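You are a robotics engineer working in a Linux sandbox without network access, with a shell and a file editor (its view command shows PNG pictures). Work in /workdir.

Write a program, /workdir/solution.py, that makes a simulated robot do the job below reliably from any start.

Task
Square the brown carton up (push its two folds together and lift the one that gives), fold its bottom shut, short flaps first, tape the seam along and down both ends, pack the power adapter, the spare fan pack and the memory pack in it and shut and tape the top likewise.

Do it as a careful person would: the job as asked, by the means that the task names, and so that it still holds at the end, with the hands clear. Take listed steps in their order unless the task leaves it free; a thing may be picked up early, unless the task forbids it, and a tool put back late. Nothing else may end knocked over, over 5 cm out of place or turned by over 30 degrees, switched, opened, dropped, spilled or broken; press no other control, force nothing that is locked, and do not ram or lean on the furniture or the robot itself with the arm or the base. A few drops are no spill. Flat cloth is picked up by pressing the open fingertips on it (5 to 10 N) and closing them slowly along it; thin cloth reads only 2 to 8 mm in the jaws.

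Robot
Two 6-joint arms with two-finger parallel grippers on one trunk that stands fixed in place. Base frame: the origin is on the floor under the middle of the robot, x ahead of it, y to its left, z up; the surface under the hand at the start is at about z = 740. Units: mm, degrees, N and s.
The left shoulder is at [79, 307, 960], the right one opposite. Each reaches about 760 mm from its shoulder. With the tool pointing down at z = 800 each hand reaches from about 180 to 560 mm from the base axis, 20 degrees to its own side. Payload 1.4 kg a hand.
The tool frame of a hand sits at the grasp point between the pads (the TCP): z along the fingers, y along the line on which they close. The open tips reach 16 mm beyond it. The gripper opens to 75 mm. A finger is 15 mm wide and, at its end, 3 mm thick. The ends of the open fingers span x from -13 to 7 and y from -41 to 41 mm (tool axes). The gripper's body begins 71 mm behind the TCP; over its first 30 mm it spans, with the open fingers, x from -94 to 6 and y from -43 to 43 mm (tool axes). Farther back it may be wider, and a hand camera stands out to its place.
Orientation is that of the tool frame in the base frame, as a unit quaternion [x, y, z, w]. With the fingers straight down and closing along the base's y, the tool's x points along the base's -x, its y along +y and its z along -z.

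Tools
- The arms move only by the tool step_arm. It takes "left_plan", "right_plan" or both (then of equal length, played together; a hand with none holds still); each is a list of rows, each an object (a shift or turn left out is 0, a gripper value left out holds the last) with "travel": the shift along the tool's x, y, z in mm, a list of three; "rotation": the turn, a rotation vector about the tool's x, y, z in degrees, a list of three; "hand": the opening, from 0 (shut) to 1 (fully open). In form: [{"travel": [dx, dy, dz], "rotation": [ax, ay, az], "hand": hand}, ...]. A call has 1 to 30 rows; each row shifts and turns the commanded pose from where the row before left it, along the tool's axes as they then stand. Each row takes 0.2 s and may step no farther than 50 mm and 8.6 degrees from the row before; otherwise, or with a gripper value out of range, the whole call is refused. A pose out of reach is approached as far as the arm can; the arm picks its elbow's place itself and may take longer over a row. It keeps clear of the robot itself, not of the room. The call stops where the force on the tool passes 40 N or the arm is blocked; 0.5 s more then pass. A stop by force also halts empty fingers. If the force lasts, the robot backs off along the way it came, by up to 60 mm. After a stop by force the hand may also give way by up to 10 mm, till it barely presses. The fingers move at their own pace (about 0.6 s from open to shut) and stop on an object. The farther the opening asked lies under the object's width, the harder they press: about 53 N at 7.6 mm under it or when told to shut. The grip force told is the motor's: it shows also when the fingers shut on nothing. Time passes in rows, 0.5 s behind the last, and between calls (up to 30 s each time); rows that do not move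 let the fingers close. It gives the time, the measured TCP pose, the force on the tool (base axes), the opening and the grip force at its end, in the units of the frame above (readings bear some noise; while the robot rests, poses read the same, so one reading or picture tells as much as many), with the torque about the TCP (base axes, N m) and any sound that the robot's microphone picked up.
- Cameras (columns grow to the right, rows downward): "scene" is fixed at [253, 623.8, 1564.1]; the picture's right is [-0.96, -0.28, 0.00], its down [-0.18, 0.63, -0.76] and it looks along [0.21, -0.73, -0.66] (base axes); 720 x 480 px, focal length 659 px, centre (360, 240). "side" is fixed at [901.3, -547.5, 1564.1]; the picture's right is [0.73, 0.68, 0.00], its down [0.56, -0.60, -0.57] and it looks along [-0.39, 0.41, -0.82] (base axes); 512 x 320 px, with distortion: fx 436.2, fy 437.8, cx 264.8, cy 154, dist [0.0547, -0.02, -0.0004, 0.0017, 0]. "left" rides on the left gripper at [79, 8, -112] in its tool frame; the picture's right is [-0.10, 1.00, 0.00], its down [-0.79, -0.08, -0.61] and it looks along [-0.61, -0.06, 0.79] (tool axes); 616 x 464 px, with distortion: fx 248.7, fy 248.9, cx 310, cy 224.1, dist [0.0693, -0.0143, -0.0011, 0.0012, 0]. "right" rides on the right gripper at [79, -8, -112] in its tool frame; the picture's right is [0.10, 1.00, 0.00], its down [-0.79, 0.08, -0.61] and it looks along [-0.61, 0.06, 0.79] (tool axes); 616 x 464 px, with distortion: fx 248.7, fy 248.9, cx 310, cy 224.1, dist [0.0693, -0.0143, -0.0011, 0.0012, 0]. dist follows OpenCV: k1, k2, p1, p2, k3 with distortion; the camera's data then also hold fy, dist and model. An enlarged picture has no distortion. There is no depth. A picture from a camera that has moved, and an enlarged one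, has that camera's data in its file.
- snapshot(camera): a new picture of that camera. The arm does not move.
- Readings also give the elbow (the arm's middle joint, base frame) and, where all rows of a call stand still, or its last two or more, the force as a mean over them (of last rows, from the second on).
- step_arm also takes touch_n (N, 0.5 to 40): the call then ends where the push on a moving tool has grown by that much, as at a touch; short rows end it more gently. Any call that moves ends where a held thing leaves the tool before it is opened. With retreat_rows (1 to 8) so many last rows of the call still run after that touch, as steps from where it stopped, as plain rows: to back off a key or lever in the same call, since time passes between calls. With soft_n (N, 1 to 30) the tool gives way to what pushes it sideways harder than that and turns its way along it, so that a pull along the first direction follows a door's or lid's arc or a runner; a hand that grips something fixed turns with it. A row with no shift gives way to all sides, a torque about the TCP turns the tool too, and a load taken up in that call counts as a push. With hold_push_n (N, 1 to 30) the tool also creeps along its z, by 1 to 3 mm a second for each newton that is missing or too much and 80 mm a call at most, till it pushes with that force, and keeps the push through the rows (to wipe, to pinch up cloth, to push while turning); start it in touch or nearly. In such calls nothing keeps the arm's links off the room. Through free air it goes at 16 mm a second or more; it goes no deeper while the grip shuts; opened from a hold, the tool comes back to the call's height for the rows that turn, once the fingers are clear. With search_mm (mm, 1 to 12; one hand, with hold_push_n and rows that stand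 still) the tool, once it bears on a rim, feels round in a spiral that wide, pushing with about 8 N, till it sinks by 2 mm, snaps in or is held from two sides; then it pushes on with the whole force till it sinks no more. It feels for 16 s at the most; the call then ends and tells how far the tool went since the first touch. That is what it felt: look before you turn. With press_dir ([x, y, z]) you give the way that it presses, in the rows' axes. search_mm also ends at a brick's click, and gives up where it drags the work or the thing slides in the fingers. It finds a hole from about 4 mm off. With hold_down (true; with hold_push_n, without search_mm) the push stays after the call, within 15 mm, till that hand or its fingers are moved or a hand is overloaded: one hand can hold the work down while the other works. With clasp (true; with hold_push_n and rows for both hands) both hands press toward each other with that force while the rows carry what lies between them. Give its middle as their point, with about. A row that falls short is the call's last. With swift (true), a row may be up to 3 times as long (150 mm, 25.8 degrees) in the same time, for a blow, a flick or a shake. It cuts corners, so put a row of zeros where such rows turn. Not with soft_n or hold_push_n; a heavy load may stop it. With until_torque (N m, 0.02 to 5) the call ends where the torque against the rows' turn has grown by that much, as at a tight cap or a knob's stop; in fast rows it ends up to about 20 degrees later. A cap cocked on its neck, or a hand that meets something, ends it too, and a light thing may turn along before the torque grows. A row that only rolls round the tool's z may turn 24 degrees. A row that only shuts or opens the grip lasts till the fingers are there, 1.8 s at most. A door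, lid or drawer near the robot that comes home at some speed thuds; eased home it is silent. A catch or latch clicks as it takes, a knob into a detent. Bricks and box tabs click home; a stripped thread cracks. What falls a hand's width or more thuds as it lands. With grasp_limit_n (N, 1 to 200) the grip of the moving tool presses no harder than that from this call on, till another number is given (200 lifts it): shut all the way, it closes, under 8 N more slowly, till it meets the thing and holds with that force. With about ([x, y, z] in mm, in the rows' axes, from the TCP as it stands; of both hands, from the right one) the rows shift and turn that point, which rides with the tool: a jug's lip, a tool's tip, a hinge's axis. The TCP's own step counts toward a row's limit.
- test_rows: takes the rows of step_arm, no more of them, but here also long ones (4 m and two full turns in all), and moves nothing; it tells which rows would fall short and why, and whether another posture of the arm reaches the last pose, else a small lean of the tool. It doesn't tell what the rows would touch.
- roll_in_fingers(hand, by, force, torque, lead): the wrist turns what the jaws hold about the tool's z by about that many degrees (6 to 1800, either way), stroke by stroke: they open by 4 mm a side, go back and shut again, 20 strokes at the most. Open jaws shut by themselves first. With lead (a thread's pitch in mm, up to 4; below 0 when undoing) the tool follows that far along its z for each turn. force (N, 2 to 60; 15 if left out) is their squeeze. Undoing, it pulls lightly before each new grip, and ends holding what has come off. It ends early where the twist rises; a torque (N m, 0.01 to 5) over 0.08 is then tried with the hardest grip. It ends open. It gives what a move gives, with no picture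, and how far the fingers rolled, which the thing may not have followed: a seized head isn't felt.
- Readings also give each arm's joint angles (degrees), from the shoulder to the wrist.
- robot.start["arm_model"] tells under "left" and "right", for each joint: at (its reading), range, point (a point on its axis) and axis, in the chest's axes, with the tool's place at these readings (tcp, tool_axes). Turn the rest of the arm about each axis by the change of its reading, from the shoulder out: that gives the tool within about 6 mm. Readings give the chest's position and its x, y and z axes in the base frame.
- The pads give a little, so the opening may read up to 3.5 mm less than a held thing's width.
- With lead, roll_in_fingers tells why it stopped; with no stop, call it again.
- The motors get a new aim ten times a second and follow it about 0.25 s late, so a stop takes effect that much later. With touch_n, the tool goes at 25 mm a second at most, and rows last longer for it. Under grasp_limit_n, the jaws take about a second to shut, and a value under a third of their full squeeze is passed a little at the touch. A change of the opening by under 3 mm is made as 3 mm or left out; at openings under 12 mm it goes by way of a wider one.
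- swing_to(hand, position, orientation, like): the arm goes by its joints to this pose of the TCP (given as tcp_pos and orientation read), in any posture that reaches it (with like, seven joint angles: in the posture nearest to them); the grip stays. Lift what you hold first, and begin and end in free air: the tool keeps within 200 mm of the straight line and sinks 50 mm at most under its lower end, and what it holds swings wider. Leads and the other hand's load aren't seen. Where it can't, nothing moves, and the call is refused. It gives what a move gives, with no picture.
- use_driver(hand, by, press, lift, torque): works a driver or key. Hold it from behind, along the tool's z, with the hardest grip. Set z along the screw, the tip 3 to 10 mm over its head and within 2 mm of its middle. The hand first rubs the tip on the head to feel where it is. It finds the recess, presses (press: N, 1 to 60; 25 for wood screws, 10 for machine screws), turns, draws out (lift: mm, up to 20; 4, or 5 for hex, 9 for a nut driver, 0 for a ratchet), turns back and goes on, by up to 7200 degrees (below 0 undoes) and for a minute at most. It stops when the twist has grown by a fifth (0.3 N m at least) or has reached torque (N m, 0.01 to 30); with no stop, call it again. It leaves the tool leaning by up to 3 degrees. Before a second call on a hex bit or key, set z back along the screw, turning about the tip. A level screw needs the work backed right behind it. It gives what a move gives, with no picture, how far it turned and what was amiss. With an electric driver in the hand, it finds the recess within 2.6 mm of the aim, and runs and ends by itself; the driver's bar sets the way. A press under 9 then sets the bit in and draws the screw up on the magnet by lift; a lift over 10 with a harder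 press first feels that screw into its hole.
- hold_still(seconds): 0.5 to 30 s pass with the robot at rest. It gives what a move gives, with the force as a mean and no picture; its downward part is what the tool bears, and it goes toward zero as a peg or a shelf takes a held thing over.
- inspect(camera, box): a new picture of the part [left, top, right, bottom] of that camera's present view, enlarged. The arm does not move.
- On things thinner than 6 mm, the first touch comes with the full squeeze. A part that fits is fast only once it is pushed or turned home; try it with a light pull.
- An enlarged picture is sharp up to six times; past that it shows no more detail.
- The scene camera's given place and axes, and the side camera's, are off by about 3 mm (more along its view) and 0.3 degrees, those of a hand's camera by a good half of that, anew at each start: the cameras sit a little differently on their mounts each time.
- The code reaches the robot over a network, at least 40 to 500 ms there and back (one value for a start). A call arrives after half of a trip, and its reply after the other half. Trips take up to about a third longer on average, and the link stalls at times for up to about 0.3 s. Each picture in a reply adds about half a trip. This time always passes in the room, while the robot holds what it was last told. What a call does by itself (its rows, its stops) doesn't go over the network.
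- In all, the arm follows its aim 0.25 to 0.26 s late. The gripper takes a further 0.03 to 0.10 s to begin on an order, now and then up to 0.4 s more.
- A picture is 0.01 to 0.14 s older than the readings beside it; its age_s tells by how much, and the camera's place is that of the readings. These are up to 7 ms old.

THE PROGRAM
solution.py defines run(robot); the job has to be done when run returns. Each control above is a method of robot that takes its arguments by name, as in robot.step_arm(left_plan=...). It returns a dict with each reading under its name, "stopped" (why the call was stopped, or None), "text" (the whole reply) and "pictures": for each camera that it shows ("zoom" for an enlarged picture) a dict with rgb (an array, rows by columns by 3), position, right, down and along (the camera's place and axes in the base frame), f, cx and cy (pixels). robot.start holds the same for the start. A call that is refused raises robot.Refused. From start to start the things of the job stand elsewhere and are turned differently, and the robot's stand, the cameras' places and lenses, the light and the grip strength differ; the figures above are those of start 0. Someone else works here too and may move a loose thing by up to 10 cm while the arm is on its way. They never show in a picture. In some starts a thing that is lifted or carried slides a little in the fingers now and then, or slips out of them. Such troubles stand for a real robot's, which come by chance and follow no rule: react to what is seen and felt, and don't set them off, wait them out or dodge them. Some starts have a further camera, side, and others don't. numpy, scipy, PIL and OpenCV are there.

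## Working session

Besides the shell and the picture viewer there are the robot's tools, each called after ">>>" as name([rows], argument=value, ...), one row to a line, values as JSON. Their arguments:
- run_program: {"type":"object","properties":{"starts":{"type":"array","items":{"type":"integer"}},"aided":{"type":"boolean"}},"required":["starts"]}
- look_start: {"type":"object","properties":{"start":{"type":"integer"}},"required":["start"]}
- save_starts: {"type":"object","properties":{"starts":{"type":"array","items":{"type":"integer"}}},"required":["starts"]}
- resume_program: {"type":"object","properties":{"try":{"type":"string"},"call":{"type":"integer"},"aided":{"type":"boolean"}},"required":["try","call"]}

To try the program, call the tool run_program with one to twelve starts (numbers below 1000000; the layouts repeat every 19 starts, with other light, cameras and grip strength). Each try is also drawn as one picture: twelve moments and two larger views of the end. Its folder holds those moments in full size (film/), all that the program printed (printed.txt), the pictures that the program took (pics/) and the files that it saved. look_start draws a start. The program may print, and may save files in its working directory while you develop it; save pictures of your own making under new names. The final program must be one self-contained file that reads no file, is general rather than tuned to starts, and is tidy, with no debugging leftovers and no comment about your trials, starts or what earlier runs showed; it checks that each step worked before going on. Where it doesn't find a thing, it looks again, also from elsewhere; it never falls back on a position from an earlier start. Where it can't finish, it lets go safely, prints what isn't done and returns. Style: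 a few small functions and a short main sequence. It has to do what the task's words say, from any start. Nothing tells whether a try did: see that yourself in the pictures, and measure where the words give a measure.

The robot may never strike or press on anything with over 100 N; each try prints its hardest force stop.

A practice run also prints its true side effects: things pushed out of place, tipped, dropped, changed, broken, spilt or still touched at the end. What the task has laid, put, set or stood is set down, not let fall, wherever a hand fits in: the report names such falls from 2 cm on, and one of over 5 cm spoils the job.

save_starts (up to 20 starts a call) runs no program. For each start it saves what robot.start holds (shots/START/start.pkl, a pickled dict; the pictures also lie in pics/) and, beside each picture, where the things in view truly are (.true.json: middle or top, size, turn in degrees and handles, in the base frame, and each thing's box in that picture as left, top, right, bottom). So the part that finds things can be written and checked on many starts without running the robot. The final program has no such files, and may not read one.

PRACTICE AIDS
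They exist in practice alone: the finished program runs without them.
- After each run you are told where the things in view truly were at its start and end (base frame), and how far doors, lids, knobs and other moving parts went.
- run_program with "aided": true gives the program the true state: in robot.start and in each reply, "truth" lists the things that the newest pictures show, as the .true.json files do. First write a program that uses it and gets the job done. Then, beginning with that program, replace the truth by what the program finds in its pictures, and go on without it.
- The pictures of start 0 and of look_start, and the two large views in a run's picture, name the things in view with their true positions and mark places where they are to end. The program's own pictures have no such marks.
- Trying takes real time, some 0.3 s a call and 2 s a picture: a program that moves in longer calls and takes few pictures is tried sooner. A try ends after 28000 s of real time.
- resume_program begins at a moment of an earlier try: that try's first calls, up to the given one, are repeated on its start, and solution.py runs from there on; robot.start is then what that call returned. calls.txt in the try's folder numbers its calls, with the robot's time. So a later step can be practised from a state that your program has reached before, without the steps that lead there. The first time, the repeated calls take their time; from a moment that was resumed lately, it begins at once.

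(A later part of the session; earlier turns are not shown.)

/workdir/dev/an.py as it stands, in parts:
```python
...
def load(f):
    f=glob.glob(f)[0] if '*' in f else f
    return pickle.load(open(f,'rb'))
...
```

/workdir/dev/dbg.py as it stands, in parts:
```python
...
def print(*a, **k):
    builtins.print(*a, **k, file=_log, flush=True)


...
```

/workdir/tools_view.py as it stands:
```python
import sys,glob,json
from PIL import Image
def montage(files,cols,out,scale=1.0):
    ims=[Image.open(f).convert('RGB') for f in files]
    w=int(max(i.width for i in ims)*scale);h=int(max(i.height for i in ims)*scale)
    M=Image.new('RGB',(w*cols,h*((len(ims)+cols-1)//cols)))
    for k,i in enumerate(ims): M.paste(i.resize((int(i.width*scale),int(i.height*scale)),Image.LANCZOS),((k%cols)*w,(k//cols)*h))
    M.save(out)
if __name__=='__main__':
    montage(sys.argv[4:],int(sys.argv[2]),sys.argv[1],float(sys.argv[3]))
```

```bash
cd /workdir; ls; ls dev runs; cat dev/core.py dev/motion.py dev/dbg.py dev/cam.py
```

```text
dev
last.sh
log.sh
pics
runs
shots
solution.py
start0
tools_view.py
v
dev:
an.py
cam.py
core.py
dbg.py
e1.py
e2.py
e3.py
e4.py
e5.py
e6.py
mk.sh
motion.py
t_ik.py

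runs:
002_start6
004_start23
005_start1
006_start4
007_start4
008_start4
009_start4
010_start4
011_start4
012_start4
013_start15
import math
import numpy as np
import cv2
from scipy.spatial.transform import Rotation

LIMITS = np.array([[-148, 173], [-88, 118], [2, 175], [-88, 88], [2, 178], [-118, 118]], float)
SIDE = {'left': 1.0, 'right': -1.0}


def rot(axis, deg):
    v = np.eye(3)['xyz'.index(axis)] if isinstance(axis, str) else unit(axis)
    return Rotation.from_rotvec(v * math.radians(deg)).as_matrix()


def unit(v):
    v = np.asarray(v, float)
    return v / np.linalg.norm(v)


def pose(p=(0, 0, 0), R=None):
    T = np.eye(4)
    T[:3, 3] = p
    if R is not None:
        T[:3, :3] = R
    return T


def inv(T):
    return pose(-T[:3, :3].T @ T[:3, 3], T[:3, :3].T)


def apply(T, p):
    return np.asarray(p, float) @ T[:3, :3].T + T[:3, 3]


def rotvec(R):
    return np.degrees(Rotation.from_matrix(R).as_rotvec())


def from_rotvec(v):
    return Rotation.from_rotvec(np.radians(v)).as_matrix()


def between(A, B, t):
    return pose(A[:3, 3] + t * (B[:3, 3] - A[:3, 3]), A[:3, :3] @ from_rotvec(t * rotvec(A[:3, :3].T @ B[:3, :3])))


def down(yaw=0.0):
    return rot('z', yaw) @ np.diag([-1.0, 1.0, -1.0])


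def link_frames(hand, q):
    """Frames of the arm's links, from the shoulder to the tool, at joint angles q."""
    s = -SIDE[hand]
    T = pose((60, 300 * SIDE[hand], 960), rot('z', s * q[0]))
    frames = []
    for shift, turn in (((20, 0, 0), rot('y', q[1])), ((0, 0, 264), rot('y', q[2])), ((-60, 0, 245), rot('y', q[3])),
                        ((0, 0, 74), rot('x', s * (q[4] - 90))), ((0, 0, 35.3), rot('z', s * q[5])), ((44, 0, 131), None)):
        T = T @ pose(shift, turn)
        frames.append(T)
    return frames


def joints_for(hand, T):
    """Elbow-up joint angles for a tool pose, or None beyond the arm's length."""
    s = -SIDE[hand]
    w = apply(T, (-44, 0, -166.3)) - (60, 300 * SIDE[hand], 960)
    yaw = math.degrees(math.atan2(w[1], w[0]))
    R = rot('z', -yaw) @ T[:3, :3]
    swing = -math.degrees(math.asin(np.clip(R[1, 2], -1, 1)))
    pitch = math.degrees(math.atan2(R[0, 2], R[2, 2]))
    pitch += 360 * (pitch < -45)
    rest = (rot('y', pitch) @ rot('x', swing)).T @ R
    roll = math.degrees(math.atan2(rest[1, 0], rest[0, 0]))
    r = math.hypot(w[0], w[1]) - 20 - 74 * math.sin(math.radians(pitch))
    z = w[2] - 74 * math.cos(math.radians(pitch))
    upper, fore = 264.0, math.hypot(60, 245)
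    c = (r * r + z * z - upper ** 2 - fore ** 2) / (2 * upper * fore)
    if abs(c) > 1:
        return None
    bend = math.acos(c)
    shoulder = math.degrees(math.atan2(r, z) - math.atan2(fore * math.sin(bend), upper + fore * c))
    elbow = math.degrees(bend + math.atan2(60, 245))
    return np.array([s * yaw, shoulder, elbow, pitch - shoulder - elbow, s * swing + 90, s * roll])


def joint_margin(hand, T):
    q = joints_for(hand, T)
    if q is None:
        return -99.0
    return float(min(np.min(q - LIMITS[:, 0]), np.min(LIMITS[:, 1] - q), q[2] - 24))


def aim(z, x):
    """Tool axes with the fingers along z and the camera's side as near to x as may be."""
    z = unit(z)
    x = unit(np.asarray(x, float) - z * np.dot(x, z))
    return np.column_stack([x, np.cross(z, x), z])


def tip_at(p, R):
    """Tool pose that puts the finger tips at p."""
    return pose(np.asarray(p, float) - R @ (0, 0, 16), R)


STIFFNESS = np.array([80, 80, 80, 10, 10, 10.0]) * 1000


def jacobian(hand, q, point):
    """Shift (mm) and turn (rad) of a point on the tool for a radian of each joint."""
    s = -SIDE[hand]
    f = link_frames(hand, q)
    axes = [np.array([0, 0, s]), f[0][:3, 1], f[1][:3, 1], f[2][:3, 1], s * f[3][:3, 0], s * f[4][:3, 2]]
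    origins = [np.array([60, 300 * SIDE[hand], 960])] + [T[:3, 3] for T in f[:5]]
    return np.array([np.r_[np.cross(a, point - o), a] for a, o in zip(axes, origins)]).T


def pushing(hand, T, force, point=None):
    """The command at which the soft arm, held up at pose T, pushes with this force."""
    q = joints_for(hand, T)
    J = jacobian(hand, q, apply(T, (0, 0, 12)) if point is None else np.asarray(point, float))
    return link_frames(hand, q + np.degrees(J[:3].T @ force / STIFFNESS))[-1]


def leaned(hand, point, R, offset=(0, 0, 16), margin=10.0):
    """Pose with the tool's point `offset` at `point`, leaned outward as little as the reach asks."""
    out = np.asarray(point, float) - (60, 300 * SIDE[hand], 0)
    axis = np.cross(out, (0, 0, 1))
    options = [pose(point - rot(axis, a) @ R @ offset, rot(axis, a) @ R) for a in range(0, 80, 2)]
    return next((T for T in options if joint_margin(hand, T) >= margin), max(options, key=lambda T: joint_margin(hand, T)))


class Rig:
    """The two arms: keeps each hand's commanded pose and turns poses into rows."""

    def __init__(self, robot):
        self.robot = robot
        self.last = robot.start
        self.cmd = {h: self.read(h) for h in SIDE}

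    def read(self, hand):
        return pose(self.last[hand + '_tcp_pos'], Rotation.from_quat(self.last[hand + '_orientation']).as_matrix())

    def force(self, hand):
        return np.array(self.last[hand + '_wrist_force'])

    def width(self, hand):
        return self.last[hand + '_gripper_width']

    def play(self, paths, grips=None, **options):
        """Run equally long lists of poses, one pose a row."""
        count = len(next(iter(paths.values())))
        for first in range(0, count, 30):
            plans = {}
            for hand, path in paths.items():
                rows = []
                for T in path[first:first + 30]:
                    step = inv(self.cmd[hand]) @ T
                    rows.append({'travel': step[:3, 3].tolist(), 'rotation': rotvec(step[:3, :3]).tolist()})
                    self.cmd[hand] = T
                if grips and grips.get(hand) is not None:
                    rows[0]['hand'] = grips[hand] / 75.0
                plans[hand + '_plan'] = rows
            self.last = self.robot.step_arm(**plans, **options)
            if 'out of reach' in self.last['text'] or 'short by' in self.last['text']:
                print([line for line in self.last['text'].split('\n') if 'short by' in line or 'out of reach' in line])
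            if self.last['stopped']:
                print('stopped', self.last['stopped'])
                for hand in paths:
                    self.cmd[hand] = self.read(hand)
                return False
        return True

    def move(self, left=None, right=None, step=30.0, turn=7.0, grips=None, **options):
        """Move straight through the way points given for one or both hands."""
        goals = {h: g if isinstance(g, list) else [g] for h, g in (('left', left), ('right', right)) if g is not None}
        paths = {h: [] for h in goals}
        for k in range(len(next(iter(goals.values())))):
            starts = {h: paths[h][-1] if paths[h] else self.cmd[h] for h in goals}
            gaps = [inv(starts[h]) @ goals[h][k] for h in goals]
            n = max(1, *(math.ceil(max(np.linalg.norm(g[:3, 3]) / step, np.linalg.norm(rotvec(g[:3, :3])) / turn)) for g in gaps))
            for h in goals:
                paths[h] += [between(starts[h], goals[h][k], (i + 1) / n) for i in range(n)]
        return self.play(paths, grips, **options)

    def grip(self, hand, width, **options):
        return self.play({hand: [self.cmd[hand]] * 3}, {hand: width}, **options)

    def settle(self, hand, T, tolerance=1.0, tries=4):
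        """Bring the measured pose to T, making up for the joints' friction."""
        for _ in range(tries):
            miss = T[:3, 3] - self.read(hand)[:3, 3]
            if np.linalg.norm(miss) < tolerance:
                break
            self.move(**{hand: pose(self.cmd[hand][:3, 3] + 0.8 * miss, T[:3, :3])})


from PIL import Image
import pickle
np.set_printoptions(precision=1, suppress=True, linewidth=200)
_n = [0]


def show(rig, tag=''):
    out = f'{tag} t={rig.last["time"]}'
    for h in SIDE:
        T = rig.read(h); C = rig.cmd[h]
        out += f' | {h[0]} {T[:3,3]} err {T[:3,3]-C[:3,3]} {rotvec(T[:3,:3]@C[:3,:3].T)} F {rig.force(h)} w {rig.width(h)}'
    extra = [l for l in rig.last['text'].split('\n') if not l.startswith(('time', 'left_', 'right_', 'chest', 'left joints', 'right joints', 'taken'))]
    print(out, extra if extra else '')


def truth(rig, r=None):
    return {t['name'].replace('brown carton ', ''): t for t in (r or rig.last).get('truth', [])}


def tshow(rig, r=None):
    T = truth(rig, r)
    s = ''
    for k in ('brown carton', 'inside', 'red tape gun'):
        if k in T: s += f" {k}: {T[k].get('centre', T[k].get('top'))} y{T[k].get('yaw')} t{T[k].get('tilt')};"
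    s += ' ' + ' '.join(f"{''.join(w[0:2] for w in k.split()[:2])}={t['now']:.0f}" for k, t in sorted(T.items()) if 'now' in t)
    print('   ', s)


def snap(rig, cam, tag='', box=None):
    r = rig.robot.inspect(camera=cam, box=box) if box else rig.robot.snapshot(camera=cam)
    p = r['pictures']['zoom' if box else cam]
    _n[0] += 1
    name = f's{_n[0]:02d}_{tag}_{cam}'
    Image.fromarray(p['rgb']).save(name + '.png')
    pickle.dump({'pic': p, 'truth': r.get('truth'), 'last': {k: v for k, v in rig.last.items() if k != 'pictures'}}, open(name + '.pkl', 'wb'))
    return r


def proj(p, X):
    d = np.asarray(X, float) - p['position']
    return np.array([d @ p['right'] / (d @ p['along']) * p['f'] + p['cx'], d @ p['down'] / (d @ p['along']) * p['f'] + p['cy']])


def zoom(rig, cam, X, half, tag=''):
    p = _cams.get(cam)
    if p is None:
        p = _cams[cam] = rig.robot.snapshot(camera=cam)['pictures'][cam]
    u, v = proj(p, X); H, W = p['rgb'].shape[:2]
    a = half * p['f'] / np.linalg.norm(np.asarray(X) - p['position']); b = a * H / W
    u = np.clip(u, a, W - a); v = np.clip(v, b, H - b)
    return snap(rig, cam, tag, [int(max(0, u - a)), int(max(0, v - b)), int(min(W, u + a)), int(min(H, v + b))])
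_cams = {}
import builtins
_log = open('log.txt', 'w')
def print(*a, **k):
    builtins.print(*a, **k, file=_log, flush=True)


def walls(g):
    T = truth(g)
    return [T[k]['now'] for k in ('left wall', 'right wall') if k in T] + [180 - T[k]['now'] for k in ('back wall',) if k in T]


def brief(g, tag=''):
    T = truth(g); c = T.get('brown carton', {})
    print(tag, ' | '.join(f'{g.read(h)[:3,3]} F{g.force(h)}' for h in SIDE), 'walls', np.array(walls(g)), c.get('centre'), c.get('yaw'), c.get('tilt'))


class Counted:
    def __init__(self, robot, n=0):
        self._r, self.n, self.start, self.Refused = robot, n, robot.start, robot.Refused

    def __getattr__(self, k):
        f = getattr(self._r, k)
        def call(**a):
            self.n += 1
            return f(**a)
        return call


def checkpoint(g, name, **state):
    d = {k: v for k, v in g.__dict__.items() if k != 'robot'}
    pickle.dump((g.robot.n, d, state, _cams), open(f'cp_{name}.pkl', 'wb'))
    print('CHECKPOINT', name, g.robot.n)


def begin(robot, cp=None):
    if cp is None:
        g = Rig(Counted(robot)); _cams.update(robot.start['pictures'])
        return g, {}
    import glob
    n, d, state, cams = pickle.load(open(glob.glob(f'/workdir/runs/{cp[0]}*/cp_{cp[1]}.pkl')[0], 'rb'))
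    g = Rig.__new__(Rig); g.__dict__.update(d); g.robot = Counted(robot, n); _cams.update(cams)
    return g, state


class View:
    """A picture with its camera's place and lens."""

    def __init__(self, picture, place=None):
        self.rgb = picture['rgb']
        R = np.column_stack([picture['right'], picture['down'], picture['along']]).astype(float)
        self.place = place if place is not None else pose(picture['position'], Rotation.from_matrix(R).as_matrix())
        self.f = np.array([picture['f'], picture.get('fy', picture['f'])], float)
        self.centre = np.array([picture['cx'], picture['cy']], float)
        self.dist = np.array(picture.get('dist', np.zeros(5)), float)

    def project(self, points):
        p = apply(inv(self.place), points)
        depth = np.maximum(p[..., 2], 1e-3)
        x, y = p[..., 0] / depth, p[..., 1] / depth
        k1, k2, p1, p2, k3 = self.dist
        r2 = np.minimum(x * x + y * y, 3.0)
        k = 1 + r2 * (k1 + r2 * (k2 + r2 * k3))
        u = x * k + 2 * p1 * x * y + p2 * (r2 + 2 * x * x)
        v = y * k + 2 * p2 * x * y + p1 * (r2 + 2 * y * y)
        return np.stack([u, v], -1) * self.f + self.centre - 0.5

    def rays(self, pixels):
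        p = (np.asarray(pixels, float).reshape(-1, 1, 2) + 0.5 - self.centre) / self.f
        xy = cv2.undistortPoints(p, np.eye(3), self.dist).reshape(-1, 2)
        return np.column_stack([xy, np.ones(len(xy))]) @ self.place[:3, :3].T

    def on_level(self, pixels, z):
        d = self.rays(pixels)
        return self.place[:3, 3] + d * ((z - self.place[2, 3]) / d[:, 2])[:, None]
```

```bash
cd /workdir; cat dev/e5.py; cat dev/an.py; cat dev/mk.sh log.sh last.sh; cat runs/013_start15/calls.txt | cut -c1-150
```

```text
def run(robot):
    g, _ = begin(robot)
    c = np.array(truth(g)['brown carton']['centre'])
    RL = aim((0.2, -0.65, -1), (-1, 0, 0))
    L = lambda dy, z: tip_at((c[0] - 5, c[1] + 112 + dy, z), RL)
    RR = aim((0.15, 0.0, -1), (-1, 0, 0))
    Rr = lambda dy, z: tip_at((c[0] - 5, c[1] - 265 + dy, z), RR)
    g.move(L(15, 830), Rr(-10, 830), grips={'left': 0, 'right': 0})
    g.move(L(15, 745), Rr(-10, 742), step=15); brief(g)
    g.move(L(-3, 748), Rr(-10, 750), step=15); brief(g)
    A = g.read('left')
    g.move(pushing('left', A, (0, -2, -10)), Rr(20, 750), step=8); brief(g, 'touch')
    B = g.read('right')
    for F, dz in ((8, 0), (12, 8), (16, 12), (20, 16), (24, 20)):
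        g.move(pushing('left', A, (0, -F * 0.7, -10)), pushing('right', pose((0, 0, dz)) @ B, (0, F, 0)), step=10); brief(g, (F, dz))
        if max(walls(g)) > 4 or abs(g.read('right')[1, 3] - B[1, 3]) > 25: break
    arc = lambda a, r=150: pose((0, 150 - r * math.cos(math.radians(a)), r * math.sin(math.radians(a)) - 5)) @ B
    for a, F in ((12, 15), (20, 10), (30, 6), (45, 3), (60, 2), (75, 2), (90, 2), (105, 2)):
        g.move(pushing('left', A, (0, -F * 0.7, -6)), pushing('right', arc(a), (0, F, 0)), step=10); brief(g, a)
    g.move(right=pushing('right', arc(110), (0, 2, -4)), step=10); brief(g, 110)
    checkpoint(g, 'up', A=A, B=B, c=c)
    g.move(left=[pose((0, 0, 5)) @ A, pose((-40, 120, 70)) @ A, pose((-100, 220, 150)) @ A], step=20); brief(g, 'left off')
    for top in (125, 140, 155):
        for a in range(110, top + 1, 15):
            g.move(right=pushing('right', arc(a), (0, 1, -4)), step=10); brief(g, a)
        g.move(right=[arc(a, 150) for a in range(top, 99, -15)] + [arc(80, 190)], step=10); brief(g, 'released')
        g.last = robot.hold_still(seconds=5); g.robot.n += 1; brief(g)
        checkpoint(g, f'set{top}', c=c)
        a = walls(g)[0]
        if a > 85: break
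        g.move(right=[arc(a - 15, 190), arc(a - 15, 150), pushing('right', arc(a), (0, 1, -4)), pushing('right', arc(95), (0, 1, -4))], step=10); brief(g, 'again')
    tshow(g, zoom(g, 'side', c + (0, -75, 50), 320))
exec(open('/workdir/dev/core.py').read()); exec(open('/workdir/dev/cam.py').read())
import pickle,glob,json
from PIL import Image
np.set_printoptions(precision=1, suppress=True, linewidth=200)
def load(f):
    f=glob.glob(f)[0] if '*' in f else f
    return pickle.load(open(f,'rb'))
def rect(v,T,xr,yr,s=3,grid=20):
    xs=np.arange(xr[0],xr[1],1/s);ys=np.arange(yr[1],yr[0],-1/s)
    X,Y=np.meshgrid(xs,ys);uv=v.project(apply(T,np.stack([X,Y,0*X],-1))).astype(np.float32)
    im=cv2.remap(v.rgb,uv[...,0],uv[...,1],cv2.INTER_CUBIC)
    if grid:
        for x in range(int(np.ceil(xr[0]/grid))*grid,xr[1],grid):
            for y in range(int(np.ceil(yr[0]/grid))*grid,yr[1],grid): cv2.circle(im,(int((x-xr[0])*s),int((yr[1]-y)*s)),1,(0,255,255),-1)
            cv2.putText(im,str(x),(int((x-xr[0])*s)-10,10),0,0.35,(0,0,255))
        for y in range(int(np.ceil(yr[0]/grid))*grid,yr[1],grid): cv2.putText(im,str(y),(0,int((yr[1]-y)*s)+3),0,0.35,(0,0,255))
    return im
def save(im,f='/workdir/v/a.png'): Image.fromarray(im).save(f)
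#!/bin/bash
# usage: mk.sh part1 part2 ...  -> /workdir/solution.py
cd /workdir/dev; cat "$@" > /workdir/solution.py; python3 -c "import ast;ast.parse(open('/workdir/solution.py').read())"
#!/bin/bash
cd /workdir; cat $(ls -d runs/* | tail -1)/log.txt | sed 's/brown carton: //; s/inside.*None;//' | uniq
#!/bin/bash
# last.sh cols scale [glob]: montage of the newest run's pictures
cd /workdir; d=$(ls -d runs/* | tail -1); echo $d
python3 tools_view.py v/a.png ${1:-3} ${2:-0.8} $d/${3:-s[0-9]*.png}
1 3.9 s step_arm
2 5.7 s step_arm
3 6.8 s step_arm
4 8.7 s step_arm
5 10.1 s step_arm
6 11.4 s step_arm
7 12.5 s step_arm
8 13.6 s step_arm
9 14.7 s step_arm
10 16.1 s step_arm
11 17.4 s step_arm
12 18.7 s step_arm
13 20.2 s step_arm
14 21.7 s step_arm
15 23.2 s step_arm
16 24.7 s step_arm
17 26.2 s step_arm
18 27.2 s step_arm
19 31.5 s step_arm
20 32.4 s step_arm
21 33.9 s step_arm
22 37.6 s step_arm
23 43.3 s hold_still
24 49.0 s step_arm
25 50.5 s step_arm
26 51.9 s step_arm
27 53.4 s step_arm
28 57.9 s step_arm
29 63.6 s hold_still
30 68.1 s step_arm
31 69.6 s step_arm
32 71.0 s step_arm
33 72.5 s step_arm
34 74.0 s step_arm
35 79.3 s step_arm
36 85.0 s hold_still
37 85.1 s inspect
```

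View /workdir/start0/pics/000_scene.png

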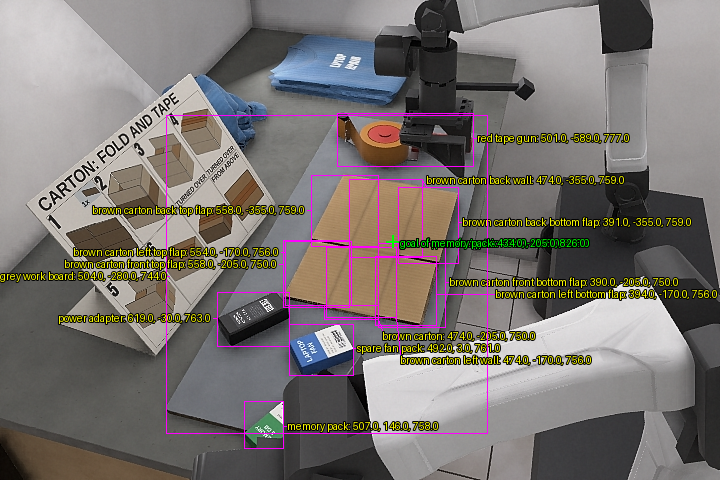

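```bash
cd /workdir; ls runs/013_start15 runs/013_start15/*/ | head -60; cat dev/e6.py; python3 -c "
import json
for t in json.load(open('shots/15/pics/000_scene.true.json')): print(t)
" 2>&1 | cut -c1-400
```

```text
runs/013_start15:
calls.txt
cp_set125.pkl
cp_set140.pkl
cp_set155.pkl
cp_up.pkl
film
film.png
log.txt
pics
printed.txt
s01__side.pkl
s01__side.png
solution.py

runs/013_start15/film/:
00_0s.png
01_6s.png
02_17s.png
03_23s.png
04_32s.png
05_38s.png
06_49s.png
07_58s.png
08_64s.png
09_70s.png
10_85s.png
11_85s.png

runs/013_start15/pics/:
000_left.json
000_left.png
000_right.json
000_right.png
000_scene.json
000_scene.png
000_side.json
000_side.png
050_zoom.json
050_zoom.png

def run(robot):
    g, s = begin(robot, ('011', 'up')); A, B, c = s['A'], s['B'], s['c']
    H = np.array([424, -99 - 110, 751.5])
    def arc(a, r, tilt):
        R = rot('x', -tilt) @ down()
        corner = H + r * np.array([0, -math.cos(math.radians(a)), math.sin(math.radians(a))]) + (0, -2, 6)
        return pose(corner - R @ (0, 6, 3), R)
    g.move(right=arc(100, 148, 20), step=10); brief(g, 100)
    g.move(right=arc(110, 142, 30), step=10); brief(g, 110)
    g.move(left=[pose((0, 0, 5)) @ A, pose((-40, 120, 70)) @ A, pose((-100, 220, 150)) @ A], step=20); brief(g, 'left off')
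    for top in (125, 140, 155):
        for a in range(110, top + 1, 15):
            g.move(right=arc(a, 140, 30), step=10); brief(g, a)
        g.move(right=[arc(a, 150, 30) for a in range(top, 99, -15)] + [arc(85, 175, 30)], step=10); brief(g, 'released')
        g.last = robot.hold_still(seconds=5); brief(g)
        tshow(g, zoom(g, 'side', c + (0, -75, 50), 320))
        checkpoint(g, f'set{top}', c=c)
        a = walls(g)[0]
        if a > 85: break
        g.move(right=[arc(a - 10, 175, 30), arc(a - 10, 150, 30), arc(a, 140, 30), arc(95, 140, 30)], step=10); brief(g, 'again')
time_s
things
```

```bash
cd /workdir; python3 -c "
import json
for t in json.load(open('shots/15/pics/000_scene.true.json'))['things']: print(t)
" 2>&1 | cut -c1-500; cat runs/013_start15/printed.txt | head -20
```

```text
{'name': 'brown carton', 'centre': [375.0, -129.0, 750.0], 'size': [220.0, 91.0, 4.0], 'yaw': -90.0, 'tilt': 0, 'foot_top_z': [748.0, 751.0]}
{'name': 'power adapter', 'centre': [526.0, 106.0, 763.0], 'size': [46.0, 108.0, 30.0], 'yaw': -71.0, 'tilt': 0, 'foot_top_z': [748.0, 778.0], 'box': [339, 150, 360, 165]}
{'name': 'brown carton inside', 'top': [335.0, -129.0, 826.0], 'size': [208.0, 138.0], 'yaw': -90.0}
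{'name': 'spare fan pack', 'centre': [302.0, 67.0, 761.0], 'size': [56.0, 85.0, 26.0], 'yaw': -155.0, 'tilt': 0, 'foot_top_z': [748.0, 774.0], 'box': [181, 188, 242, 236]}
{'name': 'memory pack', 'centre': [420.0, 240.0, 757.0], 'size': [44.0, 92.0, 20.0], 'yaw': -104.0, 'tilt': 14, 'foot_top_z': [740.0, 775.0], 'box': [227, 136, 274, 159]}
{'name': 'brown carton back wall', 'centre': [375.0, -279.0, 759.0], 'moves': 'turns', 'axis': [-1.0, 0.0, 0.0], 'pivot': [376.0, -389.0, 757.0], 'now': 178.0, 'shut_open': [90.0, 0.0], 'box': [269, 283, 400, 432]}
{'name': 'grey work board', 'centre': [405.0, -204.0, 744.0], 'size': [880.0, 360.0, 8.0], 'yaw': -90.0, 'tilt': 0, 'foot_top_z': [740.0, 748.0], 'box': [149, 153, 604, 480]}
{'name': 'brown carton back bottom flap', 'centre': [292.0, -279.0, 759.0], 'handles': [[262.0, -315.0, 759.0]], 'moves': 'turns', 'axis': [0.0, -1.0, 0.0], 'pivot': [330.0, -279.0, 759.0], 'now': 0.0, 'shut_open': [90.0, 0.0], 'box': [216, 303, 325, 454]}
{'name': 'brown carton right wall', 'centre': [375.0, -314.0, 752.0], 'moves': 'turns', 'axis': [-1.0, 0.0, 0.0], 'pivot': [375.0, -239.0, 751.0], 'now': 2.0, 'shut_open': [90.0, 0.0], 'box': [329, 406, 397, 433]}
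{'name': 'brown carton back top flap', 'centre': [459.0, -278.0, 759.0], 'handles': [[489.0, -278.0, 759.0]], 'moves': 'turns', 'axis': [0.0, 1.0, 0.0], 'pivot': [421.0, -278.0, 759.0], 'now': 0.0, 'shut_open': [90.0, 0.0], 'box': [332, 270, 454, 402]}
{'name': 'brown carton right bottom flap', 'centre': [296.0, -314.0, 752.0], 'handles': [[266.0, -290.0, 752.0]], 'moves': 'turns', 'axis': [0.0, 1.0, -0.03], 'pivot': [334.0, -314.0, 752.0], 'now': -0.0, 'shut_open': [90.0, 0.0], 'box': [265, 430, 326, 454]}
{'name': 'brown carton left wall', 'centre': [375.0, -94.0, 756.0], 'moves': 'turns', 'axis': [-1.0, 0.0, 0.0], 'pivot': [375.0, -169.0, 757.0], 'now': 2.0, 'shut_open': [90.0, 0.0], 'box': [243, 227, 328, 301]}
{'name': 'brown carton front bottom flap', 'centre': [291.0, -129.0, 750.0], 'handles': [[261.0, -93.0, 750.0]], 'moves': 'turns', 'axis': [0.0, 1.0, 0.0], 'pivot': [329.0, -129.0, 750.0], 'now': 0.0, 'shut_open': [90.0, 0.0], 'box': [194, 256, 269, 359]}
{'name': 'brown carton right top flap', 'centre': [455.0, -313.0, 752.0], 'handles': [[485.0, -313.0, 752.0]], 'moves': 'turns', 'axis': [0.0, -1.0, 0.03], 'pivot': [417.0, -314.0, 752.0], 'now': -0.0, 'shut_open': [90.0, 0.0], 'box': [400, 383, 451, 404]}
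{'name': 'brown carton front top flap', 'centre': [459.0, -128.0, 750.0], 'handles': [[488.0, -128.0, 750.0]], 'moves': 'turns', 'axis': [0.0, -1.0, 0.0], 'pivot': [420.0, -129.0, 750.0], 'now': 0.0, 'shut_open': [90.0, 0.0], 'box': [332, 217, 377, 285]}
{'name': 'brown carton left bottom flap', 'centre': [295.0, -94.0, 756.0], 'handles': [[265.0, -118.0, 757.0]], 'moves': 'turns', 'axis': [0.0, -1.0, 0.03], 'pivot': [333.0, -94.0, 756.0], 'now': 0.0, 'shut_open': [90.0, 0.0], 'box': [196, 241, 271, 317]}
```

View /workdir/runs/013_start15/film.png

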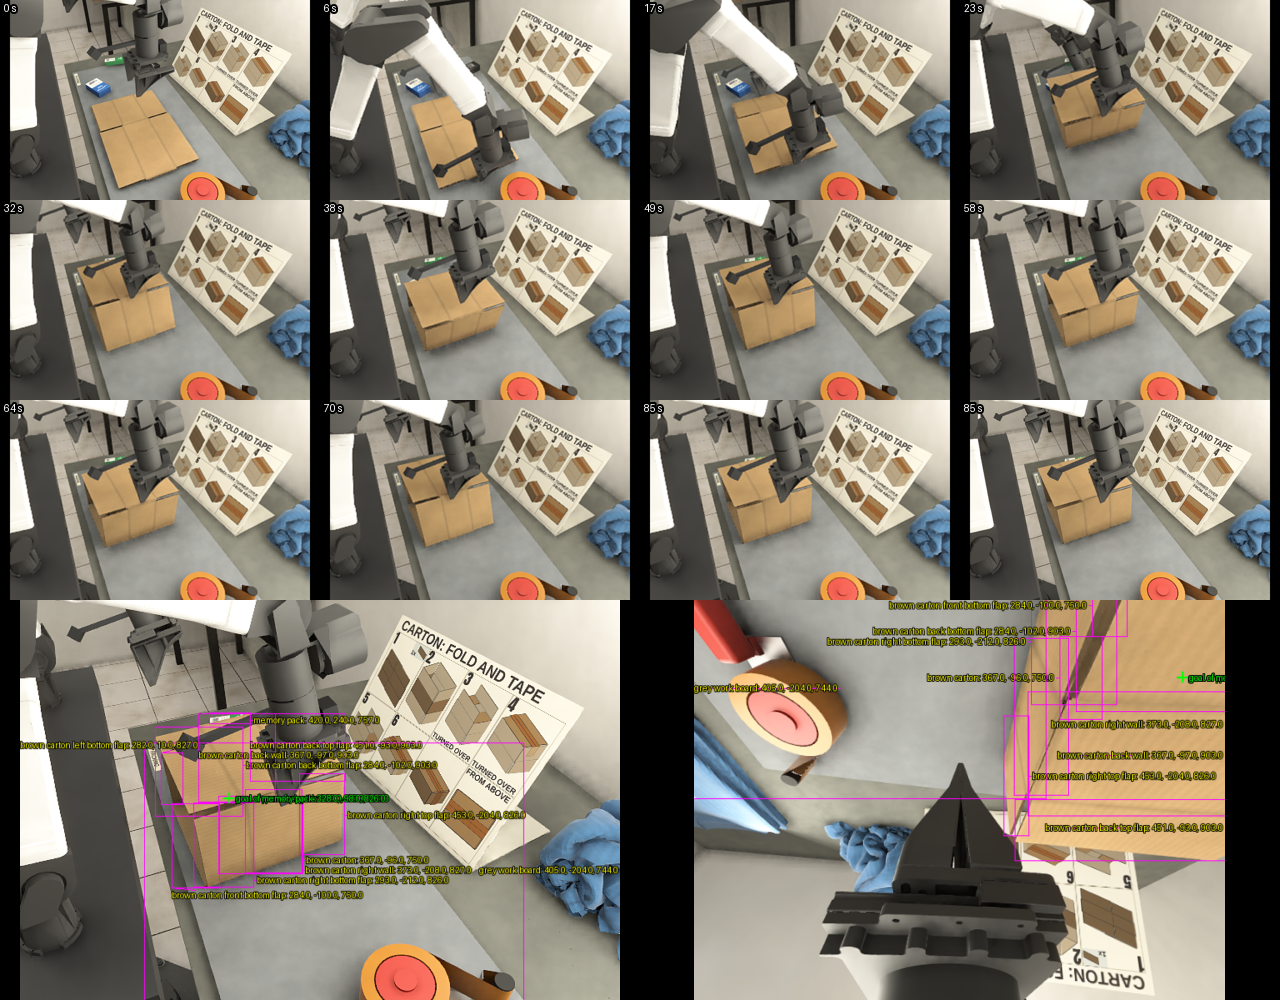

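```bash
cd /workdir; cat > dev/layouts.py <<'E'
import json,glob
import numpy as np
def things(s):
    T={}
    for f in sorted(glob.glob(f'/workdir/shots/{s}/pics/*.true.json')):
        for t in json.load(open(f))['things']: T.setdefault(t['name'],t)
    return T
if __name__=='__main__':
  for s in range(39):
    T=things(s); o=f'{s:2d} '
    for k in ('brown carton','red tape gun','grey work board','power adapter','spare fan pack','memory pack'):
        t=T.get(k); o+= (f"{k[:5]} ({t['centre'][0]:.0f},{t['centre'][1]:.0f}) {t['yaw']:.0f}".ljust(23) if t else ' '*23)
    print(o)
E
python3 dev/layouts.py; python3 -c "
import sys; sys.path.insert(0,'dev')
from layouts import *
T=things(0)
for k in T:
    if not k.startswith('brown'): print(T[k])
"; ls runs/00[2-6]*/ 
```

```text
 0 brown (474,-205) -90   red t (501,-589) 6     grey  (504,-280) -90   power (619,-30) -39    spare (492,3) -49      memor (507,146) -27    
 1 brown (430,-105) -90                          grey  (460,-180) -90   power (510,75) 26      spare (349,150) 178    memor (450,245) 96     
 2 brown (330,-55) -90                           grey  (360,-130) -90   power (452,132) -87    spare (217,118) -120   memor (444,279) 72     
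 3 brown (475,-74) -90                           grey  (506,-149) -90   power (617,122) -73    spare (390,85) 96      memor (596,264) 158    
 4 brown (430,-105) -90                          grey  (460,-180) -90   power (544,69) -1      spare (401,140) 161    memor (487,242) -82    
 5 brown (468,-107) -90                          grey  (499,-182) -90   power (589,81) -87     spare (471,53) -75     memor (544,207) 148    
 6 brown (380,-255) -90                          grey  (410,-330) -90   power (502,-68) -87    spare (301,-81) 83     memor (468,81) -47     
 7 brown (391,-60) -105                          grey  (402,-121) -90   power (506,168) -148   spare (297,154) 53     memor (388,223) -179   
 8                                               grey  (410,-330) -90   power (502,-68) -87    spare (357,-94) 87     memor (350,10) 171     
 9 brown (526,-183) -90                          grey  (556,-258) -90   power (690,-16) -9     spare (429,-16) -115   memor (677,125) -95    
10 brown (430,-205) -90                          grey  (460,-280) -90   power (500,-30) -175   spare (318,-42) -43    memor (596,96) -84     
11 brown (426,-93) -99                           grey  (460,-180) -90   power (552,82) -87     spare (316,104) 111    memor (534,178) -30    
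12 brown (420,-173) -90                          grey  (449,-248) -90   power (542,14) -87     spare (433,142) 56     memor (590,101) -62    
13 brown (468,-108) -90                          grey  (497,-183) -90   power (545,80) 82      spare (398,91) -164    memor (461,189) 108    
14 brown (480,-155) -90                          grey  (510,-230) -90   power (550,10) 119     spare (359,22) 127     memor (514,159) -58    
15 brown (375,-129) -90                          grey  (405,-204) -90   power (526,106) -71    spare (302,67) -155    memor (420,240) -104   
16 brown (529,-128) -95                          grey  (554,-230) -89   power (643,33) -86     spare (667,137) 150    memor (549,171) -50    
17 brown (380,-155) -90                          grey  (410,-230) -90   power (521,80) 72      spare (333,8) -106     memor (347,149) 93     
18 brown (430,-105) -90                          grey  (460,-180) -90   power (605,129) -88    spare (354,84) -59     memor (545,238) -17    
19 brown (474,-205) -90   red t (501,-589) 6     grey  (504,-280) -90   power (619,-30) -39    spare (492,3) -49      memor (507,146) -27    
20 brown (430,-105) -90   red t (456,-488) 6     grey  (460,-180) -90   power (510,75) 26      spare (349,150) 178    memor (450,245) 96     
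21 brown (330,-55) -90                           grey  (360,-130) -90   power (452,132) -87    spare (217,118) -120   memor (444,279) 72     
22 brown (475,-74) -90                           grey  (506,-149) -90   power (617,122) -73    spare (390,85) 96      memor (596,264) 158    
23 brown (430,-105) -90   red t (456,-488) 6     grey  (460,-180) -90   power (544,69) -1      spare (401,140) 161    memor (487,242) -82    
24 brown (468,-107) -90                          grey  (499,-182) -90   power (589,81) -87     spare (471,53) -75     memor (544,207) 148    
25                                               grey  (410,-330) -90   power (502,-68) -87    spare (301,-81) 83     memor (468,81) -47     
26 brown (391,-60) -105                          grey  (402,-121) -90   power (506,168) -148   spare (297,154) 53     memor (388,223) -179   
27 brown (380,-255) -90                          grey  (410,-330) -90   power (502,-68) -87    spare (357,-94) 87     memor (350,10) 171     
28 brown (526,-183) -90                          grey  (556,-258) -90   power (690,-16) -9     spare (429,-16) -115   memor (677,125) -95    
29 brown (430,-205) -90                          grey  (460,-280) -90   power (500,-30) -175   spare (318,-42) -43    memor (596,96) -84     
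30 brown (426,-93) -99    red t (456,-488) 6     grey  (460,-180) -90   power (552,82) -87     spare (316,104) 111    memor (534,178) -30    
31 brown (420,-173) -90                          grey  (449,-248) -90   power (542,14) -87     spare (433,142) 56     memor (590,101) -62    
32 brown (468,-108) -90                          grey  (497,-183) -90   power (545,80) 82      spare (398,91) -164    memor (461,189) 108    
33 brown (480,-155) -90                          grey  (510,-230) -90   power (550,10) 119     spare (359,22) 127     memor (514,159) -58    
34 brown (375,-129) -90                          grey  (405,-204) -90   power (526,106) -71    spare (302,67) -155    memor (420,240) -104   
35 brown (529,-128) -95   red t (554,-539) 7     grey  (554,-230) -89   power (643,33) -86     spare (667,137) 150    memor (549,171) -50    
36 brown (380,-155) -90                          grey  (410,-230) -90   power (521,80) 72      spare (333,8) -106     memor (347,149) 93     
37 brown (430,-105) -90                          grey  (460,-180) -90   power (605,129) -88    spare (354,84) -59     memor (545,238) -17    
38 brown (474,-205) -90                          grey  (504,-280) -90   power (619,-30) -39    spare (492,3) -49      memor (507,146) -27    
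{'name': 'power adapter', 'centre': [619.0, -30.0, 763.0], 'size': [46.0, 108.0, 30.0], 'yaw': -39.0, 'tilt': 0, 'foot_top_z': [748.0, 778.0], 'box': [76, 292, 137, 332]}
{'name': 'spare fan pack', 'centre': [492.0, 3.0, 761.0], 'size': [56.0, 85.0, 26.0], 'yaw': -49.0, 'tilt': 0, 'foot_top_z': [748.0, 774.0], 'box': [48, 241, 126, 292]}
{'name': 'memory pack', 'centre': [507.0, 146.0, 758.0], 'size': [44.0, 92.0, 20.0], 'yaw': -27.0, 'tilt': 0, 'foot_top_z': [748.0, 768.0], 'box': [143, 244, 190, 274]}
{'name': 'grey work board', 'centre': [504.0, -280.0, 744.0], 'size': [880.0, 360.0, 8.0], 'yaw': -90.0, 'tilt': 0, 'foot_top_z': [740.0, 748.0], 'box': [-20, 157, 185, 339]}
{'name': 'red tape gun', 'centre': [501.0, -589.0, 777.0], 'size': [307.0, 125.0, 58.0], 'yaw': 6.0, 'tilt': 0, 'foot_top_z': [748.0, 806.0], 'handles': [[410.0, -616.0, 777.0]]}
runs/002_start6/:
calls.txt
card.png
carton.png
film
film.png
gun.png
pics
printed.txt
solution.py

runs/004_start23/:
calls.txt
film
film.png
pics
printed.txt
s01_carton_right.pkl
s01_carton_right.png
s02_gun_right.pkl
s02_gun_right.png
s03_gun_right.pkl
s03_gun_right.png
s04_gun_right.pkl
s04_gun_right.png
s05_gun_right.pkl
s05_gun_right.png
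s06_gunhead_scene.pkl
s06_gunhead_scene.png
s07_gunhead_side.pkl
s07_gunhead_side.png
s08_gun_scene.pkl
s08_gun_scene.png
s09_gun_side.pkl
s09_gun_side.png
solution.py

runs/005_start1/:
calls.txt
film
film.png
pics
printed.txt
s01_w75y0_scene.pkl
s01_w75y0_scene.png
s02_w75y0_side.pkl
s02_w75y0_side.png
s03_w75y90_scene.pkl
s03_w75y90_scene.png
s04_w75y90_side.pkl
s04_w75y90_side.png
s05_w75_right.pkl
s05_w75_right.png
s06_w0y0_scene.pkl
s06_w0y0_scene.png
s07_w0y0_side.pkl
s07_w0y0_side.png
s08_w0y90_scene.pkl
s08_w0y90_scene.png
s09_w0y90_side.pkl
s09_w0y90_side.png
s10_w0_right.pkl
s10_w0_right.png
solution.py

runs/006_start4/:
calls.txt
film
film.png
pics
printed.txt
s01__scene.pkl
s01__scene.png
s02__scene.pkl
s02__scene.png
s03__scene.pkl
s03__scene.png
s04__scene.pkl
s04__scene.png
s05__scene.pkl
s05__scene.png
s06__scene.pkl
s06__scene.png
s07__scene.pkl
s07__scene.png
solution.py
```

```bash
cd /workdir; python3 tools_view.py v/a.png 2 1.0 runs/004_start23/s06*.png runs/004_start23/s07*.png runs/004_start23/s08*.png runs/004_start23/s09*.png
```

```text
(no output)
```

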